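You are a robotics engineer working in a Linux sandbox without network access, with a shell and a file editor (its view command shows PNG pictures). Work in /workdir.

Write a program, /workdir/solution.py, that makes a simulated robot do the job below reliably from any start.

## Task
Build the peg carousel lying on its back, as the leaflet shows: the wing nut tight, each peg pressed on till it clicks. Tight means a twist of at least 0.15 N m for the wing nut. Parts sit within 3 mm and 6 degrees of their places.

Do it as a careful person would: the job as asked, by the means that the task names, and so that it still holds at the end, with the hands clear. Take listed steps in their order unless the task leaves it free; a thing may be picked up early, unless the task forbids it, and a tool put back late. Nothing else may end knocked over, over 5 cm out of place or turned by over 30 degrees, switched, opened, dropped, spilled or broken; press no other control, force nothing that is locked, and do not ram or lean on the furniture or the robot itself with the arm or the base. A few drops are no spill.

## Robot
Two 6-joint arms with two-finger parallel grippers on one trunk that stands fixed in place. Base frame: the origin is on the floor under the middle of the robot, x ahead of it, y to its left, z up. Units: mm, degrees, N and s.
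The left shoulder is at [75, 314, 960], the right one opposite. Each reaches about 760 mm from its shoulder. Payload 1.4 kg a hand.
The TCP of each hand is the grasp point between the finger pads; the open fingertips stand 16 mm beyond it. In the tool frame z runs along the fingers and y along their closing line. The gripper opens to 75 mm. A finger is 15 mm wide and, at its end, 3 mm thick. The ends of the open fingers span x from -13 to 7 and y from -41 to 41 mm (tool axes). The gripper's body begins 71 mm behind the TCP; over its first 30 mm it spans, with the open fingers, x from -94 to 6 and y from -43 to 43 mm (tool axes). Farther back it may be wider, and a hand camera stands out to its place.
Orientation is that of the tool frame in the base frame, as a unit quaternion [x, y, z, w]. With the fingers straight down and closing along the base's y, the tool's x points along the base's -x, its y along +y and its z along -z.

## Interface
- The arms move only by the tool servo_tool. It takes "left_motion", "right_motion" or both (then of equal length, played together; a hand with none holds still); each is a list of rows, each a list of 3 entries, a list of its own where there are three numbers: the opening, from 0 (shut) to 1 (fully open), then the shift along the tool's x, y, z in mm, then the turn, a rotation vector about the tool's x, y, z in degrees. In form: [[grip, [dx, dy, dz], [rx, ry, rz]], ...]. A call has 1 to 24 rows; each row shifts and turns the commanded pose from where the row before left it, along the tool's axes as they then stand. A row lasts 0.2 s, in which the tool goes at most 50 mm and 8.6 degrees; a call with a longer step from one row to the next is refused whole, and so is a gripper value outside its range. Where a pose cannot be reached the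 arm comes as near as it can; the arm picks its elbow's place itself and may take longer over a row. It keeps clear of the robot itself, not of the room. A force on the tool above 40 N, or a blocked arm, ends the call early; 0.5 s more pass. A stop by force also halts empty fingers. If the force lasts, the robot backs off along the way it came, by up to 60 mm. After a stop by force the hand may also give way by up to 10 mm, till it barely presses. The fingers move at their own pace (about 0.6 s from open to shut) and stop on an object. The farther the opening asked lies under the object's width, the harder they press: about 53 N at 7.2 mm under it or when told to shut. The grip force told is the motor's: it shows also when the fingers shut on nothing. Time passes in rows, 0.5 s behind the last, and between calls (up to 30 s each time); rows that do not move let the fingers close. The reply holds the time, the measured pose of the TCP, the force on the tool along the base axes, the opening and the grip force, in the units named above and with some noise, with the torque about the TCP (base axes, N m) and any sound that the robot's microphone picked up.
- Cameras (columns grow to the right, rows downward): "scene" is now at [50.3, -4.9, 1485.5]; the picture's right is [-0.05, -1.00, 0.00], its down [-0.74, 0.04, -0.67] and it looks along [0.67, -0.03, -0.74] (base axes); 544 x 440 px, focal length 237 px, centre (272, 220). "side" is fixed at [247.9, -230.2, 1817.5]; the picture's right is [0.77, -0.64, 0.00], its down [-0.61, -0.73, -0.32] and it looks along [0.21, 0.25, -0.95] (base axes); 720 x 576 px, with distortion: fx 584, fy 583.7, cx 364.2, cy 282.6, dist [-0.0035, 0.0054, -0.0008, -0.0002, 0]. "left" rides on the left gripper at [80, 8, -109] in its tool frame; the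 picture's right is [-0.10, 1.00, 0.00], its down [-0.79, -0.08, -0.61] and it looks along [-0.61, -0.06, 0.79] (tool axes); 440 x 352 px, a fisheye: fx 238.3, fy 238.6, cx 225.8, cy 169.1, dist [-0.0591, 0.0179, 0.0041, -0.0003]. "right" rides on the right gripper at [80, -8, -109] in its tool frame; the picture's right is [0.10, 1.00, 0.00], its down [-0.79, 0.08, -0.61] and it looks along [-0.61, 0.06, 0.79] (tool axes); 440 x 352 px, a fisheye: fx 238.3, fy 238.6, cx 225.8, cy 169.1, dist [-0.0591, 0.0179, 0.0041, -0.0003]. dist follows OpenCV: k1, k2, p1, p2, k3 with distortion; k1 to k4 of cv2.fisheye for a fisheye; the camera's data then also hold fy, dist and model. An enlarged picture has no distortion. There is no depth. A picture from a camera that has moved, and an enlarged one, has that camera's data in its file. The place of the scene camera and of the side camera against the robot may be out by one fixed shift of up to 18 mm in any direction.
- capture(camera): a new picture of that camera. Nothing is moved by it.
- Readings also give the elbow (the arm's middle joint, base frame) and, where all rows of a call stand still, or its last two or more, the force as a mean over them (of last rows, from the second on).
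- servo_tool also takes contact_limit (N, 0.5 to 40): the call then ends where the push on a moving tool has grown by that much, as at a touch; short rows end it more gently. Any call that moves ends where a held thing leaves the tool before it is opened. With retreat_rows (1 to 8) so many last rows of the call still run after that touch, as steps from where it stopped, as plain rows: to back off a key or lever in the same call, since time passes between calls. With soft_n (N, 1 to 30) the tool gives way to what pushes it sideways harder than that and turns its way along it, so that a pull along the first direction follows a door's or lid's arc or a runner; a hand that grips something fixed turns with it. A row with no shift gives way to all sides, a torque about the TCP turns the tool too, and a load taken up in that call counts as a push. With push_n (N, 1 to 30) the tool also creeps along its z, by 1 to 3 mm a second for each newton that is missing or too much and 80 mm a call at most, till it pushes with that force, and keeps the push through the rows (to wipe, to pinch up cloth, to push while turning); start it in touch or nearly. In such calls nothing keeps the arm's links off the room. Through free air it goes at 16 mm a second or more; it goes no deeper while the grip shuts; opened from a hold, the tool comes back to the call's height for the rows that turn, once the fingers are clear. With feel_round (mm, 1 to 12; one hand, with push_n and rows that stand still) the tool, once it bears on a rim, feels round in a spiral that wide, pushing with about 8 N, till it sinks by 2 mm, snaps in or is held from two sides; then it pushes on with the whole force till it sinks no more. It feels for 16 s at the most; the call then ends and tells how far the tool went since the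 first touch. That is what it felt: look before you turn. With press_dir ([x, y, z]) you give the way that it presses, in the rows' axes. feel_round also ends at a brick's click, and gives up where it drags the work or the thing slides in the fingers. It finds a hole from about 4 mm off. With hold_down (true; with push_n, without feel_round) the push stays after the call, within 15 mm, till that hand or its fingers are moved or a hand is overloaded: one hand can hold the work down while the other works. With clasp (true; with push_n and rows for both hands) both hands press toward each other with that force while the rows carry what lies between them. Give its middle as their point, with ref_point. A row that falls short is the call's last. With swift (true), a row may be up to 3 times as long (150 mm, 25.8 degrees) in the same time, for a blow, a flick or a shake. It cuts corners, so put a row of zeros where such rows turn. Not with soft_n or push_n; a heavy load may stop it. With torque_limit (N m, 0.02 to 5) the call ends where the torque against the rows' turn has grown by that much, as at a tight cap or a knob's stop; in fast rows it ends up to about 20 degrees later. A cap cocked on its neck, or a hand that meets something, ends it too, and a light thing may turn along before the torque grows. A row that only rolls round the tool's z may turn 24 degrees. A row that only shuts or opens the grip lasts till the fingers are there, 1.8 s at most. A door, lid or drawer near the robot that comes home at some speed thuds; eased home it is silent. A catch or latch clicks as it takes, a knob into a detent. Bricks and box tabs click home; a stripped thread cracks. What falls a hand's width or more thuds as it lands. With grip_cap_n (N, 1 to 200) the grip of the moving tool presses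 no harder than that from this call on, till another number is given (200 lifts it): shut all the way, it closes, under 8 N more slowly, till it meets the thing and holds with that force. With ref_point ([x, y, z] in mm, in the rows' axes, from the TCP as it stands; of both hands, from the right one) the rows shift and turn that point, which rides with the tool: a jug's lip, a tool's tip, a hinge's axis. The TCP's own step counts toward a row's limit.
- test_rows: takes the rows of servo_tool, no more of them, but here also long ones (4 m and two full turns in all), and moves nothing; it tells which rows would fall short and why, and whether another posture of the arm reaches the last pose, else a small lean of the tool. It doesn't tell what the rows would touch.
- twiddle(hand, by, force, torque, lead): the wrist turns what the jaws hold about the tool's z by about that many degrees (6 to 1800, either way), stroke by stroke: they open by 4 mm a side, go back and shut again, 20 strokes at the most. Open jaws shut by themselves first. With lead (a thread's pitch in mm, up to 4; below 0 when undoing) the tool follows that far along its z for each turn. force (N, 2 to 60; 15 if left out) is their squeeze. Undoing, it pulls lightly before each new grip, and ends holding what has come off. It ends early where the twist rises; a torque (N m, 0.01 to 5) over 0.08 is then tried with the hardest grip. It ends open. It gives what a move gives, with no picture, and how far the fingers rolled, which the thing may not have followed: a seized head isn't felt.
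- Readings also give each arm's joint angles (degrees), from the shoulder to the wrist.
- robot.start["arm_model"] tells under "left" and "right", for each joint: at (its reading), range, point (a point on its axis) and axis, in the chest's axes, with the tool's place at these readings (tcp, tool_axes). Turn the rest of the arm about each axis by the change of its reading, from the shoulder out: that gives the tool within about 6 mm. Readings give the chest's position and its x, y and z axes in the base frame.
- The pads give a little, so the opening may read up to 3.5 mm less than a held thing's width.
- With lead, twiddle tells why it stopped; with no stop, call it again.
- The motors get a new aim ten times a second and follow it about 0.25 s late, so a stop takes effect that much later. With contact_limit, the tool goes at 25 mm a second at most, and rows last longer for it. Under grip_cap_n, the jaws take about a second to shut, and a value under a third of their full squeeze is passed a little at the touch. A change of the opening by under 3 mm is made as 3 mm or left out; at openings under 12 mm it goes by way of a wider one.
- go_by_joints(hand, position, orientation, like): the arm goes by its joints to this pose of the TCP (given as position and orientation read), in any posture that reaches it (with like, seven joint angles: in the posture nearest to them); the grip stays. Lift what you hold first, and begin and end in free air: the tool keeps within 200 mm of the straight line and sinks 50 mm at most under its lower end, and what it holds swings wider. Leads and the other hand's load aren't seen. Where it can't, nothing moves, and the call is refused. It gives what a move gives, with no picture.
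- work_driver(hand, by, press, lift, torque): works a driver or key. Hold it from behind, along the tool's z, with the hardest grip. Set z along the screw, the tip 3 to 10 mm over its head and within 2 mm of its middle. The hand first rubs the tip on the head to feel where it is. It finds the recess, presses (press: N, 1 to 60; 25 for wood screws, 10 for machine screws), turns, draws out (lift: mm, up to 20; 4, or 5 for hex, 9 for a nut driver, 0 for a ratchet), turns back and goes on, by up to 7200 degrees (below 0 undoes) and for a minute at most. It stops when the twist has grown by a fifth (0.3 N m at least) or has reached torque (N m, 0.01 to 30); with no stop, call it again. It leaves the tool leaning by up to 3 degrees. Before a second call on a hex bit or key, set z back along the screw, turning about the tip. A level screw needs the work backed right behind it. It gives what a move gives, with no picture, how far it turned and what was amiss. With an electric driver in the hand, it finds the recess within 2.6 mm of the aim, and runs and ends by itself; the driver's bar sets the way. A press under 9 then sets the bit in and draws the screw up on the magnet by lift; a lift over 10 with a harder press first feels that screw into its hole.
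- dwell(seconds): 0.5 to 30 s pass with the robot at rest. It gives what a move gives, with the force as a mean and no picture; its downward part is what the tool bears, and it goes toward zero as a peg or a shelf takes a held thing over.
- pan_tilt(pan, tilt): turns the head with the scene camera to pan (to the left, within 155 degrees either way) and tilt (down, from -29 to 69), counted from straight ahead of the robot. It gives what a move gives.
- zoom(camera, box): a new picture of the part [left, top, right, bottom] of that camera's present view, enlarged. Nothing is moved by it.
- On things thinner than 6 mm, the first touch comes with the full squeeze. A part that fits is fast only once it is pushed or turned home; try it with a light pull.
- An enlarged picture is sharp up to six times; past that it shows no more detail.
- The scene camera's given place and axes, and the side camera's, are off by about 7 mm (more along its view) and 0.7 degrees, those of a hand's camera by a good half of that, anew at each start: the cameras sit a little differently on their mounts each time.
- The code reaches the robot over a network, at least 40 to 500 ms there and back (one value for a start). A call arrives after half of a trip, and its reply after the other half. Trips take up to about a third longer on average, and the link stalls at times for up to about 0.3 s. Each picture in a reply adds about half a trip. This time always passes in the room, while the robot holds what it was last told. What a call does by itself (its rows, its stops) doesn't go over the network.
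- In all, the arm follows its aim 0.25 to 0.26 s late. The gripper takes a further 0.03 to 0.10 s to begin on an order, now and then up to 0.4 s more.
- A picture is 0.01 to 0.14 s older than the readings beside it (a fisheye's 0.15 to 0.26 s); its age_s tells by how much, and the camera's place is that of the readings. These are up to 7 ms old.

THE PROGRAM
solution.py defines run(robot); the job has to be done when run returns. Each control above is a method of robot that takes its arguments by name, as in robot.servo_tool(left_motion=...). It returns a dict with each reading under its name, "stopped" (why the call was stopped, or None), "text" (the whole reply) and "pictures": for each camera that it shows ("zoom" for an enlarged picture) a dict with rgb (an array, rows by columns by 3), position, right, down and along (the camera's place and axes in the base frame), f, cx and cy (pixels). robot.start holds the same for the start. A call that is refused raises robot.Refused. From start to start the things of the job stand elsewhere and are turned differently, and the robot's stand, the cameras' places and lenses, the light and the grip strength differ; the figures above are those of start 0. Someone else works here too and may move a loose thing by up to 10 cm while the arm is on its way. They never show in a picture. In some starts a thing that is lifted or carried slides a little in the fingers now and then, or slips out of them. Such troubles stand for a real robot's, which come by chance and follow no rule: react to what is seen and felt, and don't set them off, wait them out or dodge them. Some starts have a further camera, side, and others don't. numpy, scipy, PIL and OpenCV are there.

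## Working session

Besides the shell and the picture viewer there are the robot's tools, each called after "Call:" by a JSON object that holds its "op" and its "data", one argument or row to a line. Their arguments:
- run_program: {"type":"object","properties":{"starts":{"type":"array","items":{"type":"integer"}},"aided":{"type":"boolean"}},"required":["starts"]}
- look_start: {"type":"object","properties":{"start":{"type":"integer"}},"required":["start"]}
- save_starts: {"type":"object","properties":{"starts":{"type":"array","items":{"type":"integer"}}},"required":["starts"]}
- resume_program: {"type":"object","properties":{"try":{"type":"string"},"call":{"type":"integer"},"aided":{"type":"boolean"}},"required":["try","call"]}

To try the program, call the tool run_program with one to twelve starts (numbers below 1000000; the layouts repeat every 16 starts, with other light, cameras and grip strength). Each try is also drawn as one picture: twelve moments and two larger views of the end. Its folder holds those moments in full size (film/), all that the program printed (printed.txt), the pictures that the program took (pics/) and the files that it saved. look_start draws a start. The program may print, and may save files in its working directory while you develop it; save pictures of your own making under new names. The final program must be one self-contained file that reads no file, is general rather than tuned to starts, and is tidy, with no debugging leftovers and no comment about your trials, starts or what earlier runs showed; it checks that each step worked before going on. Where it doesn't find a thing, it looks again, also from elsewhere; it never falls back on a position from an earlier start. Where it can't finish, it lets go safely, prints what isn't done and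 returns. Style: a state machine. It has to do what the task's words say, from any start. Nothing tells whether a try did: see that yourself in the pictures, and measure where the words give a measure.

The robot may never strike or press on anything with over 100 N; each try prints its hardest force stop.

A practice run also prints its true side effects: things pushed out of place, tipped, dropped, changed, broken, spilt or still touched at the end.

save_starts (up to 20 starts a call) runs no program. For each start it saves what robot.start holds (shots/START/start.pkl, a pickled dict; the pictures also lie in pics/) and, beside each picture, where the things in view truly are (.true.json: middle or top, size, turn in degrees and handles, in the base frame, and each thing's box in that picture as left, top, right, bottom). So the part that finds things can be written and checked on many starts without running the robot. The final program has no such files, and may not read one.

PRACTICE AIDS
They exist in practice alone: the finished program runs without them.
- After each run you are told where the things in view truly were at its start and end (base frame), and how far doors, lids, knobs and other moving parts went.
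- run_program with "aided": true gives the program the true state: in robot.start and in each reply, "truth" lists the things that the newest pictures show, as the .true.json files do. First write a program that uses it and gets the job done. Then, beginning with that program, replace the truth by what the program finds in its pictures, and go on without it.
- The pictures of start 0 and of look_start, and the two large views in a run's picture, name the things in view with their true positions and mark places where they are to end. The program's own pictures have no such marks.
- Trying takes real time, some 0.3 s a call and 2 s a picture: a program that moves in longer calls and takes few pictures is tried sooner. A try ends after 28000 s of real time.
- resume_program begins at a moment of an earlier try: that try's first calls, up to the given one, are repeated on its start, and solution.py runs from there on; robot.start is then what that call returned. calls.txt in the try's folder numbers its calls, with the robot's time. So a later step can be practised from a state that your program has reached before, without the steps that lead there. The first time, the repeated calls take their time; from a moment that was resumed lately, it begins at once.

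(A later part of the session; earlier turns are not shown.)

```bash
cd /workdir && cat src/j_job.py
```

```text
# ---------------------------------------------------------------------------------------------
# The state machine: each state is a method that returns the next one
# ---------------------------------------------------------------------------------------------
MOST_TROUBLES, MOST_SHIFTS, MOST_STROKES = 14, 12, 30
HOVER = 4.5
SCREW_PRESS, TIGHT_TWIST = 24.0, 0.23


def backed_off(T, by):
    return T @ pose((0, 0, -by))


class Job:
    def __init__(self, robot):
        self.robot, self.table = robot, Table(robot)
        self.hands = {side: Hand(robot, side) for side in ("left", "right")}
        self.hand = self.hands["left"]
        self.task = self.step = self.part = self.held = self.base = self.turn = self.stroke = None
        self.troubles = self.shifts = self.strokes = 0
        self.twists = [0.1]

    def run(self, state=None):
        state = state or self.survey
        while state:
            trace("STATE", state.__name__)  # dbg
            checkpoint(self, state)  # dbg
            try:
                state = state()
            except (Trouble, self.robot.Refused) as trouble:
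                print(f"{state.__name__}: {trouble}")
                trace("TROUBLE", trouble)  # dbg
                self.troubles += 1
                state = self.recover if self.troubles < MOST_TROUBLES else None
        if self.table.pending():
            print("Not done:", ", ".join(step.kind.name for step in self.table.pending()))

    # ----- helpers ---------------------------------------------------------------------------
    @property
    def height(self):
        """A height at which the hand in use, and what it holds, passes over everything."""
        return 850.0 if self.hand.side == "left" and self.table.pending(ARMS) else 905.0

    def site(self):
        return choose_site(self.hands.values() if not self.table.tight else [self.hands[PEGS.side]], self.table)

    def sight(self, shape, guess, radius, others=(), turns=(0,), level=True):
        """Finds an upright thing with the camera of the hand in use."""
        view = self.hand.look(shape.around(guess, radius + 8))
        fit = find_shape(view, shape, guess, radius, others, turns)
        if radius > 25 and fit.good(0.4):
            view = self.hand.look(shape.around(fit.T, 8))
            fit = find_shape(view, shape, fit.T, 4, others)
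        show(view, [(shape, fit.T)], f"sight {fit.share:.2f}", others)  # dbg
        if not fit.good(0.5):
            raise Trouble("a part is not where it was seen before")
        T = upright(self.hand.level_by(fit, guess[2, 3]), guess[2, 3]) if level else upright(fit.T, fit.T[2, 3])
        trace("sight", fit.share, fit.count, "raw", (fit.T - guess)[:3, 3], "now", (T - guess)[:2, 3], wrap(yaw_of(T) - yaw_of(guess)), "zero", self.hand.zero)  # dbg
        return T

    def sight_hub(self, radius, turns=(-6, 0, 6)):
        table = self.table
        table.hub = self.sight(table.carousel(), table.hub, radius, turns=turns)

    def sight_nut(self, turns):
        table = self.table
        nut = self.sight(NUT, table.hub @ table.nut.place, 9, turns=turns, level=False)
        table.hub = flat(*nut[:2, 3], TABLE_Z, yaw_of(table.hub))
        table.nut.place = inv(table.hub) @ nut
        return nut

    def close_in(self, kind, grasp):
        """From just short of a grasp, goes in and grips."""
        hand = self.hand
        hand.move(hand.line(backed_off(grasp, 15)), pace=0.2)
        hand.steer(backed_off(grasp, 15), 2.0)
        hand.move(hand.line(grasp), pace=0.12)
        self.take(kind, grasp)

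    def take(self, kind, grasp):
        hand = self.hand
        hand.steer(grasp, 1.2)
        trace("grasp error", (inv(grasp) @ hand.tool)[:3, 3], rotvec(inv(grasp) @ hand.tool))  # dbg
        hand.grip(0)
        trace("width", hand.width)  # dbg
        if not -4.5 < hand.width - kind.width < 2.5:
            raise Trouble(f"the fingers have missed the {kind.name}")

    def let_go(self, opening, back=30.0):
        hand = self.hand
        hand.relax()
        hand.grip(opening)
        self.held = self.part = None
        if back:
            hand.move(hand.line(shifted(hand.tool, back * UP)), pace=0.2)

    @property
    def seat(self):
        carrier = self.step.carrier
        return self.base @ (inv(carrier.seat) if carrier else pose()) @ self.step.seat @ self.turn

    def measure_held(self, slack):
        """Finds the held part in a close picture, which is also returned."""
        hand, kind = self.hand, self.step.kind
        part, others = hand.tool @ self.held, self.table.built()
        view = hand.look(apply(part, kind.focus))
        fit = fit_shape(view, kind.shape, part, slack, others, reaches=(20, 12, 8, 5, 3, 2.5))
        show(view, [(kind.shape, fit.T)], f"held {fit.share:.2f}", others)  # dbg
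        if not fit.good(0.4, 25):
            raise Trouble(f"the {kind.name} is not to be seen in the fingers")
        trace("held", fit.share, fit.count, (inv(part) @ fit.T)[:3, 3], rotvec(inv(part) @ fit.T))  # dbg
        self.held = inv(hand.tool) @ fit.T
        return view

    def measure(self, first=False):
        """Finds the held part and what it goes onto; gives the part's pose from its seat."""
        table, hand, kind, carrier = self.table, self.hand, self.step.kind, self.step.carrier
        close = self.measure_held(kind.play if first else np.minimum(kind.play, 1.0))
        others = [(kind.shape, hand.tool @ self.held)]
        if first:
            base, place = (ARM, carrier.place) if carrier else (table.carousel(), pose())
            view = hand.look(apply(table.hub @ self.step.place, 45 * DISC.box / 28) if carrier else HUB.around(table.hub, 24))
            fit = find_shape(view, base, table.hub @ place, 22, others + table.built(carrier) * bool(carrier),
                             (-4, 0, 4), (10, 10, 3, 1, 1, 6))
            show(view, [(base, fit.T)], f"first {fit.share:.2f}", others)  # dbg
            table.hub = shifted(table.hub, (fit.T - table.hub @ place)[:3, 3]) if carrier else fit.T
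        slack = (8, 8, 8, 3, 3, 6) if first else (6, 6, 3, 1, 1, 4)
        if carrier:
            view = hand.look(apply(table.hub, ring(135, ARM_TOP)))
            fit = fit_shape(view, table.jointed(), table.hub, slack, others + [(NUT, table.hub @ table.nut.place)], (10, 6, 4, 3, 2.5))
            table.swing(fit.swings)
            show(view, [(s, fit.T @ T) for s, T, _ in table.jointed().members], f"whole {fit.share:.2f}", others)  # dbg
            trace("swings", np.array([yaw_of(inv(a.seat) @ a.place) for a in table.steps[:6]]), np.sqrt(np.diag(fit.spread)) * 10)  # dbg
        else:
            view = hand.look(HUB.around(table.hub, 6))
            fit = find_shape(view, table.carousel(), table.hub, 4, others, (-4, 0, 4), slack)
            show(view, [(table.carousel(), fit.T)], f"hub {fit.share:.2f}", others)  # dbg
        if not fit.good(0.45):
            raise Trouble(f"the {kind.name}'s seat is not to be seen")
        self.base = table.hub = fit.T
        if carrier:
            arm = fit_shape(close, ARM, fit.T @ carrier.place, (1, 1, 0.2, 0.2, 0.1, 0.5), others + table.built(carrier), (6, 4, 3))
            show(close, [(ARM, arm.T)], f"arm {arm.share:.2f}", others + table.built(carrier))  # dbg
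            trace("refine", arm.share, arm.count, (inv(fit.T @ carrier.place @ pose((96, 0, 17))) @ arm.T @ pose((96, 0, 17)))[:3, 3])  # dbg
            self.base = arm.T if arm.good(0.5) else fit.T @ carrier.place
        if first:
            table.hub = hand.level_by(fit, TABLE_Z)
            self.base = table.hub @ inv(fit.T) @ self.base
        off = inv(self.seat) @ hand.tool @ self.held
        trace("measure", fit.share, fit.count, "off", off[:3, 3], rotvec(off), "base", self.base[2, 3], np.degrees(self.base[:2, 2]), true_offset(self), "zero", hand.zero)  # dbg
        return off

    def landing(self, height):
        """The turn of the shoulder alone that brings the part to this height over its seat, and its pose then."""
        hand = self.hand
        turns = np.arange(-5, 8, 0.05)
        poses = [inv(self.seat) @ hand.chain.forward(hand.joints + hand.zero + turn * SHOULDER) @ self.held
                 for turn in turns]
        best = int(np.argmin([abs(T[2, 3] - height) for T in poses]))
        return turns[best], poses[best]

    # ----- states ----------------------------------------------------------------------------
    def survey(self):
        """With both hands aside, finds everything with the head's camera."""
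        for hand in self.hands.values():
            hand.park(905.0)
            if not hand.mount_known:
                hand.find_fingers()
        self.table.survey()
        return self.plan

    def plan(self):
        """Chooses the next task and the hand for it."""
        table = self.table
        if table.nut.done and not table.tight:
            hand, self.task = choose_stroke(self.hands.values(), (table.hub @ table.nut.place)[:3, 3])[0], self.reach_nut
        elif table.pending():
            kind = table.pending()[0].kind
            hand, self.task = self.hands[kind.side], self.fetch
            options = table.pending(kind) if kind is PEGS else table.pending()[:1]
            costs = [step_cost(hand, table, table.hub, step) for step in options]
            self.step = options[int(np.argmin(costs))]
            site, loss = self.site()
            trace("plan", kind.name, np.array(costs), table.hub[:2, 3], yaw_of(table.hub), "site", site[:2], loss, "edge", table.edge)  # dbg
            if min(costs) > 6 or kind in (ARMS, DISCS) and loss > (60 if table.riders() else 12) + 10 * self.shifts:
                hand, self.task = choose_shift(hand, self.hands.values(), table, site)[0], self.shift_hub
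        else:
            return self.inspect
        if table.anchor is None:
            self.hand = hand
            return self.locate
        return self.task if hand is self.hand else self.survey

    def locate(self):
        """Finds the hub with the hand's own camera, which ties the head's view to that hand."""
        table, hand = self.table, self.hand
        over = table.hub[:3, 3] + UP * (self.height - TABLE_Z - (0 if table.pending(NUTS) else 30))
        poses = [pose(over, tool_turn(yaw, pitch)) @ pose((-35, 0, 0)) for yaw in ALL_ROUND for pitch in (0, 12, 24, 36)]
        hand.move(hand.route(min(poses, key=lambda T: strain(hand, T) + angle_between(-UP, T[:3, 2]) / 10
                                 + abs(hand.chain.inverse(T)[5]) / 50), self.height))
        hand.reset_aim()
        table.anchor_to(hand.side, self.sight(table.carousel(), table.hub, 48, turns=(-6, 0, 6)))
        if table.nut.done:
            self.sight_nut(range(-90, 90, 10))
        return self.task

    def shift_hub(self):
        """Puts the hub where there is room, turned so that the next seats can be reached."""
        table, hand = self.table, self.hand
        self.shifts += 1
        if self.shifts > MOST_SHIFTS:
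            raise Trouble("the hub will not stay within reach")
        kind, site = table.handle()[0], self.site()[0]
        grasp, turn = choose_shift(self.hands[self.step.kind.side], [hand], table, site)[1:]
        target = flat(*site, yaw_of(table.hub) + turn)
        trace("shift", hand.side, table.hub[:2, 3], yaw_of(table.hub), "to", target[:2, 3], yaw_of(target), "grasp", rotvec(grasp @ pose(turn=tool_turn(0).T)))  # dbg
        hand.opening = kind.opening
        hand.move(hand.route(backed_off(table.hub @ table.handle()[1] @ grasp, 32), self.height))
        hand.reset_aim()
        self.sight_hub(18)
        if kind is WINGS:
            self.sight_nut((-8, 0, 8))
        self.close_in(kind, table.hub @ table.handle()[1] @ grasp)
        grasp = inv(table.hub) @ hand.tool
        if table.riders():
            way = hub_way(table.hub, site, turn + 3.0 * np.sign(turn) * (kind is HUBS), 20) + [target]
            hand.move(hand.line(*(shifted(hub, -1.0 * UP) @ grasp for hub in way)), pace=0.45)
        else:
            hand.move(hand.route(shifted(target, 12 * UP) @ grasp, hand.tool[2, 3] + 45), pace=0.5)
            hand.move(hand.line(shifted(target, -5 * UP) @ grasp), pace=0.08)
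        table.hub = upright(hand.tool @ inv(grasp), TABLE_Z)
        self.let_go(kind.opening, 45)
        self.sight_hub(16, (-12, -6, 0, 6, 12))
        trace("hub off target", (inv(target) @ table.hub)[:2, 3], yaw_of(inv(target) @ table.hub))  # dbg
        return self.plan

    def fetch(self):
        """Takes a part for the step in hand."""
        table, hand, kind = self.table, self.hand, self.step.kind
        seats = kind.variants(table.hub @ self.step.seat)

        def best_grasp(part):
            return choose_grasp(hand, kind, part.T, seats, obstacles(table.strewn(part) + table.built()),
                                obstacles(table.strewn(part) + [b for b in table.built() if b[0] is PEG]))

        parts = [part for part in table.loose if part.kind is kind]
        part = min(parts, key=lambda part: best_grasp(part)[0] + apart(part.T, table.hub) / 200, default=None)
        if part is None or best_grasp(part)[1] is None:
            raise Trouble(f"no {kind.name} is to be had")
        hand.opening = kind.opening
        hand.move(hand.route(backed_off(part.T @ best_grasp(part)[1], 60), self.height))
        hand.reset_aim()
        table.confirm(part, self.sight(kind.shape, part.T, 20 if table.parts_confirmed else 30, turns=(-5, 0, 5)))
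        cost, grasp, held = best_grasp(part)
        trace("grasp", kind.name, part.T[:2, 3], cost, grasp is not None and rotvec(grasp @ pose(turn=tool_turn(0).T)))  # dbg
        if grasp is None:
            raise Trouble(f"the {kind.name} is out of reach")
        hand.move(hand.line(backed_off(part.T @ grasp, 50), backed_off(part.T @ grasp, 28)), pace=0.5)
        part.T = self.sight(kind.shape, part.T, 4, table.strewn(part))
        self.close_in(kind, part.T @ grasp)
        table.loose.remove(part)
        self.part, self.held = part, held @ pose(((inv(hand.tool @ held) @ part.T)[:3, 3] * (1, 0, 1)))
        return self.carry

    def carry(self):
        """Brings the part over its seat, high enough to see what is under it."""
        table, hand, kind = self.table, self.hand, self.step.kind
        seat, points = table.hub @ self.step.seat, obstacles(table.strewn())
        self.turn = min(kind.variants(pose()), key=lambda turn: strain(hand, seat @ turn @ inv(self.held), kind.width + 12, points))
        over = shifted(seat @ self.turn, (kind.entry + (70 if kind is DISCS else 25)) * UP)
        hand.move(hand.route(over @ inv(self.held), self.height))
        self.measure(first=True)
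        return self.align

    def align(self):
        """Hovers so that lowering the shoulder alone will put the part on its pin or stud."""
        hand, kind = self.hand, self.step.kind
        for attempt in range(6):
            entry = self.seat @ pose((0, 0, kind.entry - 1))
            joints = hand.chain.inverse(entry @ inv(self.held))
            lever = np.linalg.norm((entry[:3, 3] - hand.chain.base)[:2]) - SHOULDER_OUT
            hover = hand.chain.forward(joints - SHOULDER * np.degrees((HOVER + 1) / lever))
            if row_share(hand.tool, hover) > 0.2:
                hand.move(hand.line(shifted(hover, 3 * UP)), pace=0.15)
            hand.steer(hover, 0.6 * kind.tolerance, apply(self.held, (0, 0, 0)))
            self.measure()
            off = self.landing(kind.entry - 1)[1]
            trace("landing", off[:2, 3], rotvec(off))  # dbg
            if np.linalg.norm(off[:2, 3]) < kind.tolerance * (1 + 0.15 * attempt) and np.abs(rotvec(off)).max() < 2.5:
                return self.insert
        raise Trouble(f"the {kind.name} will not line up")

    def insert(self):
        """Lowers the part onto its pin or stud; if it stays on top, lifts it to line it up again."""
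        hand, kind = self.hand, self.step.kind
        lowered = hand.joints + SHOULDER * (self.landing(kind.entry - 4)[0] + FRICTION_BAND[1] + 0.3)
        hand.send(list(np.linspace(hand.joints, lowered, 4)[1:]) + [lowered] * 2)
        off = inv(self.seat) @ hand.tool @ self.held
        trace("entered", off[:3, 3], hand.force)  # dbg
        if off[2, 3] < kind.entry - 2:
            hand.move(hand.line(shifted(hand.tool, -(off[2, 3] + 2 - kind.rest) * UP)), pace=0.05)
        off = self.measure()
        trace("force", hand.force)  # dbg
        if off[2, 3] > kind.rest + 3.5:
            self.step.tries += 1
            if self.step.tries % 4 == 0:
                raise Trouble(f"the {kind.name} will not go down")
            hand.move(hand.line(shifted(hand.tool, (kind.entry + HOVER + 2 - off[2, 3]) * UP)), 0.1)
            return self.align
        return self.press if kind is PEGS else self.release

    def press(self):
        """Presses the peg harder and harder till it clicks."""
        hand = self.hand
        joints = hand.joints
        for force in (8, 13, 18, 23, 27, 31, 34):
            hand.send([joints + hand.give(joints, self.held[:3, 3], -force * UP)] * 3)
            trace("press", force, hand.force, (inv(self.seat) @ hand.tool @ self.held)[:3, 3])  # dbg
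            if "click" in hand.reply["text"]:
                self.measure()  # dbg
                return self.release
        self.measure()  # dbg
        raise Trouble("the peg does not click")

    def release(self):
        """Lets go, and checks that the part has stayed on its seat."""
        table, hand, step = self.table, self.hand, self.step
        place = hand.tool @ self.held
        self.let_go(step.kind.width + 16, 22)
        table.hub = upright(table.hub, TABLE_Z)
        if step is table.nut:
            step.place = inv(table.hub) @ upright(place, place[2, 3])
        step.done = True
        return self.plan

    def reach_nut(self):
        """Brings the open fingers down round the nut."""
        table, hand = self.table, self.hand
        nut = table.hub @ table.nut.place
        grasp, end = self.stroke = choose_stroke([hand], nut[:3, 3])[1:]
        trace("stroke", hand.side, rotvec(grasp @ pose(turn=tool_turn(90).T)), end)  # dbg
        hand.opening = FULL_OPENING
        hand.move(hand.route(flat(*nut[:3, 3] + 30 * UP, end + 90) @ grasp, nut[2, 3] + 70))
        self.sight_hub(16)
        nut = self.sight_nut(range(-90, 90, 10))
        hand.move(hand.line(flat(*nut[:3, 3] + 4 * UP, end + 90) @ grasp), pace=0.15)
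        return self.screw

    def screw(self):
        """One stroke on the wing nut, pressing down so that the table holds the carousel against the twist."""
        table, hand, (grasp, end) = self.table, self.hand, self.stroke
        self.strokes += 1
        if self.strokes > MOST_STROKES:
            raise Trouble("the wing nut does not get tight")
        nut = table.hub @ table.nut.place
        start = end + 10 + (yaw_of(nut) - end - 10) % 180
        now = end + 90 + wrap(yaw_of(hand.tool @ inv(grasp)) - end - 90)
        hand.move(hand.line(*(flat(*nut[:3, 3] + 2 * UP, yaw) @ grasp for yaw in np.linspace(now, start, 12))), pace=0.85)
        hand.reset_aim()
        nut = self.sight_nut((-8, 0, 8))
        start += wrap(yaw_of(nut) - start, 180)
        self.take(WINGS, flat(*nut[:3, 3], start) @ grasp)
        axis = (hand.tool @ inv(grasp))[:3, 3]
        load = (inv(grasp)[:3, 3], -SCREW_PRESS * UP)
        hand.move([hand.joints] * 3, load=load)
        yaws = np.linspace(start, end, int((start - end) / 36) + 2)
        for first, last in zip(yaws, yaws[1:]):
            hand.move([hand.command_for(flat(*axis, yaw) @ grasp) for yaw in np.linspace(first, last, 6)[1:]], 0.85, load)
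            self.twists.append(hand.twist)
            table.tight = hand.twist - np.median(self.twists) > TIGHT_TWIST
            if table.tight:
                break
        trace("twists", np.array(self.twists[-len(yaws) + 1:]) * 100, "force", hand.force, "z", nut[2, 3])  # dbg
        table.nut.place = flat(*table.nut.place[:3, 3], yaw_of(inv(table.hub) @ hand.tool @ inv(grasp)))
        self.let_go(FULL_OPENING, 30 * table.tight)
        return self.survey if table.tight else self.screw

    def inspect(self):
        self.hand.park(self.height)
        return None

    def recover(self):
        return self.survey if self.held is None and self.hand.width > 20 and self.troubles < 3 else None


def run(robot):
    Job(robot).run()
```

```bash
cd /workdir && cat src/e_kin.py src/f_hand.py src/g_find.py
```

```text
# ---------------------------------------------------------------------------------------------
# Kinematics. Joints: swing, shoulder, elbow, wrist pitch, wrist yaw, roll
# ---------------------------------------------------------------------------------------------
SHOULDER_Z, SHOULDER_OUT, UPPER_ARM, FOREARM, WRIST_LINK = 960.0, 20.0, 263.9, 252.3, 74.0
WRIST_TO_TCP = np.array([44.1, 0.0, 166.3])
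JOINT_LOW = np.array([-140.0, -88.0, 9.0, -74.2, -88.0, -118.0])
JOINT_HIGH = np.array([140.0, 118.0, 161.0, 101.7, 88.0, 118.0])


class Chain:
    def __init__(self, base):
        self.base = np.array([base[0], base[1], SHOULDER_Z])

    def forward(self, q):
        a = np.radians(np.cumsum(q[1:4]))
        links = np.array([UPPER_ARM, FOREARM, WRIST_LINK])
        swing = about(2, q[0])
        R = swing @ about(1, q[1:4].sum()) @ about(0, q[4]) @ about(2, q[5])
        wrist = self.base + swing @ (SHOULDER_OUT + links @ np.sin(a), 0, links @ np.cos(a))
        return pose(wrist + R @ WRIST_TO_TCP, R)

    def inverse(self, T):
        """The joint angles for a pose; the elbow comes out negative where it is out of reach."""
        x, y, z = T[:3, 3] - T[:3, :3] @ WRIST_TO_TCP - self.base
        swing = np.degrees(np.arctan2(y, x))
        R = about(2, -swing) @ T[:3, :3]
        pitch = np.arctan2(R[0, 2], R[2, 2]) % (2 * np.pi)
        out = np.hypot(x, y) - SHOULDER_OUT - WRIST_LINK * np.sin(pitch)
        up = z - WRIST_LINK * np.cos(pitch)
        cosine = (out ** 2 + up ** 2 - UPPER_ARM ** 2 - FOREARM ** 2) / (2 * UPPER_ARM * FOREARM)
        elbow = np.arccos(max(cosine, -1)) if cosine <= 1 else -np.arccosh(cosine)
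        shoulder = np.arctan2(out, up) - np.arctan2(FOREARM * np.sin(elbow), UPPER_ARM + FOREARM * np.cos(elbow))
        return np.r_[swing, np.degrees([shoulder, elbow, pitch - shoulder - elbow,
                                        np.arcsin(np.clip(-R[1, 2], -1, 1)), np.arctan2(R[1, 0], R[1, 1])])]

    def levers(self, q, point):
        """For a degree of each joint: how a point of the tool shifts, and how the tool turns."""
        T = self.forward(q)
        moved = [self.forward(q + 0.1 * step) for step in np.eye(6)]
        return np.array([np.r_[apply(M, point) - apply(T, point), rotvec(M @ inv(T))] for M in moved]).T / 0.1

    def margin(self, T):
        """How many degrees the tightest joint has to spare at this pose."""
        q = self.inverse(T)
        return min((q - JOINT_LOW).min(), (JOINT_HIGH - q).min())

    def within_reach(self, T, margin=8.0):
        """The pose itself, or else the same place with the fingers leaning outward as far as needed."""
        outward = unit((T[:3, 3] - self.base) * (1, 1, 0))
        options = [pose(T[:3, 3], rot(np.cross(outward, UP) * lean) @ T[:3, :3]) for lean in range(0, 70, 3)]
        return max(options, key=lambda option: min(self.margin(option), margin))


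# ---------------------------------------------------------------------------------------------
# One arm with its gripper and camera. Its joints are soft, stick within a band round their
# aim, and read a few degrees off; `band` and `zero` hold what has been learned about that.
# ---------------------------------------------------------------------------------------------
FULL_OPENING = 75.0
FRICTION_BAND = np.array([0.3, 1.3, 0.8, 0.6, 0.7, 0.6])
STIFFNESS = np.radians([80.0, 80.0, 80.0, 10.0, 10.0, 10.0])
SHOULDER = np.eye(6)[1]
PARKED = np.array([55.0, 0.0, 100.0, 80.0, 0.0, 0.0])


class Trouble(Exception):
    """A step did not go as it should."""


class Hand:
    def __init__(self, robot, side):
        self.robot, self.side = robot, side
        self.chain = Chain(robot.start["arm_model"][side]["point"][0])
        self.lens = robot.start["pictures"][side]
        self.zero = np.zeros(6)
        self.doubt = np.diag(np.square([0.3, 2.0, 2.0, 2.5, 2.0, 0.8]))
        self.band = np.array([FRICTION_BAND, FRICTION_BAND])
        self.note(robot.start)
        self.aim = self.read
        self.levelled_at = self.joints
        self.opening = FULL_OPENING
        self.mount = inv(self.read) @ View(self.lens).camera
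        self.mount_known = self.parked = False

    def note(self, reply):
        self.reply = reply
        self.read = pose(reply[self.side + "_position"],
                         Rotation.from_quat(reply[self.side + "_orientation"]).as_matrix())
        self.joints = self.chain.inverse(self.read)
        self.width = reply[self.side + "_width"]
        self.force = np.array(reply.get(self.side + "_mean force", reply[self.side + "_force"]))
        self.twist = reply[self.side + "_torque"][2]
        self.angles = reply[self.side + "_joint angles"]
        return reply

    @property
    def tool(self):
        """The best estimate of where the tool truly is."""
        return self.chain.forward(self.joints + self.zero)

    def command_for(self, goal):
        return self.chain.inverse(goal) - self.zero

    def send(self, targets, **options):
        """Plays joint targets, one row each."""
        aims = [self.aim]
        for target in np.clip(targets, JOINT_LOW + 1, JOINT_HIGH - 1):
            last, aim = aims[-1], self.chain.forward(target)
            count = int(row_share(last, aim) / 0.95) + 1
            aims += [blend(last, aim, share) for share in np.arange(1, count + 1) / count]
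        self.parked = False
        for first in range(0, len(aims) - 1, 24):
            way = aims[first:first + 25]
            steps = [inv(a) @ b for a, b in zip(way, way[1:])]
            rows = [[self.opening / FULL_OPENING, s[:3, 3].tolist(), rotvec(s).tolist()] for s in steps]
            reply = self.note(self.robot.servo_tool(**{self.side + "_motion": rows}, **options))
            self.aim = way[-1]
            log_call(self)  # dbg
            if reply["stopped"]:
                self.aim = self.read
                raise Trouble(reply["stopped"])

    def move(self, commands, pace=0.7, load=None, **options):
        """Follows joint commands in short rows, aiming ahead of them by the friction and any load."""
        steps = [self.joints]
        for command in commands:
            for count in itertools.count(1):
                between = np.linspace(steps[-1], command, count + 1)
                way = [self.chain.forward(q) for q in between]
                if all(row_share(a, b) < pace for a, b in zip(way, way[1:])):
                    break
            steps += list(between[1:])
        lead, targets = np.zeros(6), []
        for last, step in zip(steps, steps[1:]):
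            lead = np.clip(lead + 4 * (step - last), -FRICTION_BAND, FRICTION_BAND)
            targets.append(step + lead + (self.give(step, *load) if load else 0))
        self.send(targets + [targets[-1], targets[-1] - lead], **options)

    def nudge(self, step):
        """Turns joints by small angles with a pulse that just overcomes their friction."""
        start, which = self.joints, (np.int32(step > 0), np.arange(6))
        pulse = start + step + np.sign(step) * self.band[which]
        self.send([pulse, pulse, start + step])
        short = np.sign(step) * (start + step - self.joints)
        self.band[which] = np.clip(self.band[which] + 0.5 * short, 0.3 * FRICTION_BAND, 2.2 * FRICTION_BAND)

    def steer(self, goal, tolerance, point=(0, 0, 0)):
        """Brings a point of the tool close to its goal, the last bit with the wrist alone.

        What is left is an error in the direction in which the shoulder moves the point."""
        for _ in range(14):
            error = self.command_for(goal) - self.joints
            levers = self.chain.levers(self.joints, point)[:3]
            miss = apply(goal, point) - apply(self.tool, point)
            step = error * (np.abs(error) > (np.inf,) * 5 + (0.4 + tolerance / 2,))
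            lower, step[3], step[4] = np.linalg.solve(levers[:, [1, 3, 4]], miss - levers @ step)
            lean = np.hypot((error - step)[1:4].sum() - lower, (error - step)[4])
            trace("  steer", miss, lower, lean, step[3:])  # dbg
            if lean > 0.8 + tolerance / 2 or abs(lower) > 0.22 + tolerance / 20:
                step = error * (np.abs(error) > (0.15, 0.15, 0.2, 0.3, 0.3, 0.4))
            elif np.linalg.norm(levers @ step) > tolerance or step[5]:
                step[3:5] *= np.linalg.norm(levers * step, axis=0)[3:5] > tolerance / 2
            else:
                break
            self.nudge(step)

    def relax(self):
        """Aims at where the joints are, so that the tool neither presses nor pulls."""
        self.send([self.joints])

    def give(self, joints, point, force, twist=(0, 0, 0)):
        """How far the joints must be aimed past their places for the tool to exert this load."""
        levers = self.chain.levers(joints, point)
        return (force @ levers[:3] / np.radians(1000) + twist @ levers[3:]) / STIFFNESS

    def grip(self, opening, **options):
        self.opening = min(opening, FULL_OPENING)
        self.send([self.chain.inverse(self.aim)] * 2, **options)

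    def line(self, *goals):
        """Joint commands for straight moves through these poses."""
        commands = []
        for start, goal in zip((self.tool,) + goals, goals):
            count = int(row_share(start, goal) / 0.6) + 1
            commands += [self.command_for(blend(start, goal, share)) for share in np.arange(1, count + 1) / count]
        return commands

    def raised(self, T, height):
        return self.chain.within_reach(shifted(T, UP * max(0.0, height - T[2, 3])))

    def rise(self, height):
        """Joint commands that go straight up, the fingers leaning only as late as the reach demands."""
        start = self.tool
        return self.line(*(self.raised(start, z) for z in np.linspace(start[2, 3], max(height, start[2, 3]), 4)))

    def route(self, goal, height):
        """Joint commands that go up to a height, across by the joints, and down to the goal."""
        commands = self.rise(height)
        down = [self.command_for(self.raised(goal, z)) for z in np.linspace(max(height, goal[2, 3]), goal[2, 3], 4)]
        for q in np.linspace(commands[-1], down[0], int(np.abs(down[0] - commands[-1]).max() / 15) + 2)[1:]:
            commands.append(self.command_for(self.raised(self.chain.forward(q + self.zero), height)))
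        return commands + down[1:]

    def reset_aim(self):
        """Makes the commanded pose known again, which drifts over many rows. For free air only."""
        place = self.read
        self.note(self.robot.go_by_joints(hand=self.side, position=place[:3, 3].tolist(),
                                          orientation=Rotation.from_matrix(place[:3, :3]).as_quat().tolist(),
                                          like=list(self.angles)))
        self.aim = place
        trace("reset", self.joints - self.chain.inverse(place), self.reply["clock"])  # dbg

    def park(self, height):
        """Moves the open hand out of the head's view."""
        if not self.parked:
            self.opening = FULL_OPENING
            self.move(self.route(self.chain.forward(PARKED * (np.sign(self.chain.base[1]), 1, 1, 1, 1, 1)), height))
            self.parked = True

    def look(self, points):
        """An enlarged picture that holds these points."""
        camera = self.tool @ self.mount
        reply = self.robot.zoom(camera=self.side, box=zoom_box(self.lens, apply(inv(camera), points)))
        view = View(reply["pictures"]["zoom"], camera)
        view.screens = [(PALM, self.tool)] + [(finger, self.tool @ pose((0, side * self.width / 2, 0)))
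                                              for side, finger in FINGERS.items()]
        return view

    def find_fingers(self):
        """Corrects the camera's place on the hand by where its picture shows the open fingers."""
        view = self.look(apply(self.tool, [(6, y, z) for y in (-55, 55) for z in (30, -45)]))
        view.screens = []
        fit = fit_shape(view, OPEN_FINGERS, self.tool, (4, 4, 4, 0.3, 0.3, 0.3), reaches=(30, 20, 12, 8, 5, 3))
        if fit.good(0.6):
            self.mount, self.mount_known = inv(fit.T) @ view.camera, fit.share > 0.8
        trace("mount", self.mount[:3, 3], fit.share)  # dbg

    def level_by(self, fit, z):
        """Learns the joints' zero errors from a fitted part that is known to stand upright at height z."""
        seen = inv(self.tool) @ fit.T

        def misfit(zero):
            T = self.chain.forward(self.joints + zero) @ seen
            return np.r_[T[2, 3] - z, np.degrees(T[:2, 2])]

        R = fit.T[:3, :3]
        pick = np.zeros((3, 6))
        pick[0, :3], pick[1, 3:], pick[2, 3:] = R[2], R[1], -R[0]
        noise = 3 * pick @ fit.spread @ pick.T + np.diag(np.square([0.4, 0.25, 0.25]))
        moved = min(np.abs(self.joints - self.levelled_at).max() / 40, 1.0)
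        self.doubt += np.diag(np.square([0.0, 0.3, 0.3, 0.4, 0.3, 0.1])) * moved
        J = np.array([misfit(self.zero + step) - misfit(self.zero) for step in np.eye(6)]).T
        gain = self.doubt @ J.T @ np.linalg.inv(J @ self.doubt @ J.T + noise)
        self.zero = self.zero - gain @ misfit(self.zero)
        self.doubt = (np.eye(6) - gain @ J) @ self.doubt
        self.levelled_at = self.joints
        return self.tool @ seen


def row_share(a, b):
    """How much of the longest row of servo_tool the step from pose a to pose b takes."""
    step = inv(a) @ b
    turn = np.degrees(np.arccos(np.clip((np.trace(step[:3, :3]) - 1) / 2, -1, 1)))
    return max(np.linalg.norm(step[:3, 3]) / 50, turn / 8.6)


# ---------------------------------------------------------------------------------------------
# Finding things in a picture without knowing where they are
# ---------------------------------------------------------------------------------------------
WORK_AREA = ((130.0, 720.0), (-620.0, 620.0))
TRAY_HALF = 133.0
CELL = 2.0


def plan_of(view, z, image):
    """A picture redrawn from above at height z: its values, where it has any, and the cells' places."""
    x, y = np.meshgrid(*(np.arange(low, high, CELL) for low, high in WORK_AREA), indexing="ij")
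    places = np.dstack([x, y, np.full(x.shape, z)])
    pixels = view.project(places)
    inside = view.contains(pixels, 2)
    window = ndimage.find_objects(inside.astype(int))
    window = window[0] if window else (slice(0, 4), slice(0, 4))
    return view.sample(pixels[window], np.float32(image)), inside[window], places[window]


def peaks(score, least, spacing, most):
    score = score.copy()
    rows, columns = np.indices(score.shape)
    for _ in range(most):
        best = np.unravel_index(score.argmax(), score.shape)
        if score[best] < least:
            return
        yield best
        score[np.hypot(rows - best[0], columns - best[1]) < spacing / CELL] = -np.inf


def find_rectangles(view, z, half, lighter, yaws, least, spacing, most):
    """Poses of rectangles at height z that are lighter, or else darker, than what is round them."""
    light, inside, places = plan_of(view, z, np.log(cv2.GaussianBlur(view.rgb.mean(2), (0, 0), 0.7) + 20))
    slopes = np.array(np.gradient(cv2.GaussianBlur(light, (0, 0), 0.8))) * inside
    slopes /= np.linalg.norm(slopes, axis=0) + 0.03
    reach = int(np.hypot(*half) / CELL) + 3
    offsets = np.dstack(np.mgrid[-reach:reach + 1, -reach:reach + 1]) * CELL
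    scores = []
    for yaw in yaws:
        body = np.clip((half - np.abs(offsets @ about(2, yaw)[:2, :2])).min(2) / CELL + 0.5, 0, 1)
        outline = np.array(np.gradient(body))
        outline /= np.linalg.norm(outline, axis=0).sum() * (1 if lighter else -1)
        scores.append(sum(cv2.filter2D(np.float32(s), -1, np.float32(o), borderType=cv2.BORDER_CONSTANT)
                          for s, o in zip(slopes, outline)))
    return [flat(*places[cell], yaws[np.argmax([s[cell] for s in scores])])
            for cell in peaks(np.max(scores, axis=0), least, spacing, most)]


def find_trays(view):
    return find_rectangles(view, TABLE_Z + 10, (TRAY_HALF, TRAY_HALF), False, np.arange(0, 90, 3), 0.2, 260, 2)


def find_table_edge(view):
    """How far ahead the light table top begins."""
    light, inside, places = plan_of(view, TABLE_Z, np.log(view.rgb.mean(2) + 20))
    middle = np.abs(places[0, :, 1]) < 160
    profile = np.median(light[:, middle], axis=1)
    level = np.percentile(profile[inside[:, middle].all(1) & (places[:, 0, 0] > 380)], 70)
    on_top = ndimage.binary_opening(ndimage.binary_closing(profile > level - 0.45, np.ones(2)), np.ones(30))
    return places[on_top.argmax(), 0, 0]


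def colour_mask(view, colour):
    smooth = cv2.GaussianBlur(view.rgb, (0, 0), 0.8)
    lit = smooth[smooth.mean(2) >= np.median(smooth.mean(2))]
    smooth /= np.median(lit / (lit.mean(1, keepdims=True) + 1), axis=0)
    chroma = smooth - smooth.mean(2, keepdims=True)
    tint = chroma @ unit(CHROMA[colour])
    return (tint > 0.09 * (smooth.mean(2) + 40)) & (tint > 0.85 * np.linalg.norm(chroma, axis=2))


def seeds(view, shape):
    """Places that look like this kind of part, each with the ways it may be turned."""
    if shape is ARM:
        bars = find_rectangles(view, TRAY_Z + ARM_TOP, (56.0, 7.0), True, np.arange(0, 180, 5), 0.2, 24, 9)
        return [(T[:3, 3], yaw_of(T) + np.array([0, 180])) for T in bars]
    size, least, most, yaws = {HUB: (20, 0.1, 3, range(0, 60, 12)), DISC: (12, 0.3, 4, [0]),
                               NUT: (7, 0.2, 5, range(0, 180, 20)), PEG: (10, 0.15, 9, range(0, 180, 30))}[shape]
    mask, inside, places = plan_of(view, TRAY_Z + shape.middle[2], colour_mask(view, shape.colour))
    density = np.subtract(*(cv2.GaussianBlur(mask, (0, 0), k * size / CELL) for k in (1, 3))) * inside
    tops = np.where(density >= ndimage.maximum_filter(density, 5), density, 0)
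    return [(places[cell], yaws) for cell in peaks(tops, least, 2.5 * size, most)]


def face_hook(view, hub):
    """Of the six turns in which the hub's body looks alike, the one that has the hook where it is."""
    mask = np.float32(cv2.dilate(np.uint8(colour_mask(view, TEAL)), np.ones((3, 3))))
    options = [hub @ flat(0, 0, 0, yaw) for yaw in range(0, 360, 60)]
    shank = np.outer(np.arange(48, 72, 2), heading(HOOK_YAW)) + 3 * UP
    shares = view.sample([view.project(apply(T, shank)) for T in options], mask).mean(1)
    return options[shares.argmax()] if np.diff(np.sort(shares))[-1] > 0.3 else None


def spot(views, shape, wanted, floor_at, others=()):
    """The upright parts of one kind that the pictures show best, besides the `others`."""
    found = []
    for view, place, yaws in ((view, *seed) for view in views for seed in seeds(view, getattr(shape, "bare", shape))):
        sure = [fit for fit in found if fit.good(0.8)]
        if len(sure) >= wanted:
            break
        taken = [apply(T, shape.middle) for T in [fit.T for fit in sure] + [T for s, T in others if s is shape]]
        if any(np.linalg.norm((place - other)[:2]) < 20 for other in taken):
            continue
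        guess = flat(place[0], place[1], floor_at(place), 0) @ pose(-shape.middle * (1, 1, 0))
        around = list(others) + [(shape, fit.T) for fit in sure]
        starts = search_shape(view, shape, guess, 14, yaws, others=around, keep=2)
        fits = [fit_shape(view, shape, T, (8, 8, 3, 1.5, 1.5, 20), around, reaches=(6, 4, 3, 2.5)) for T in starts]
        best = max(fits, key=lambda fit: fit.share, default=Fit(guess))
        if best.good() and all(np.linalg.norm((apply(best.T, shape.middle) - other)[:2]) > 14 for other in taken):
            found.append(best)
    chosen = []
    for fit in sorted(found, key=lambda fit: -fit.share):
        if all(np.linalg.norm(apply(fit.T, shape.middle) - apply(T, shape.middle)) > 14 for T in chosen):
            chosen.append(fit.T)
    trace("spot", shape.colour, sorted(round(float(fit.share), 2) for fit in found))  # dbg
    return chosen[:wanted]
```

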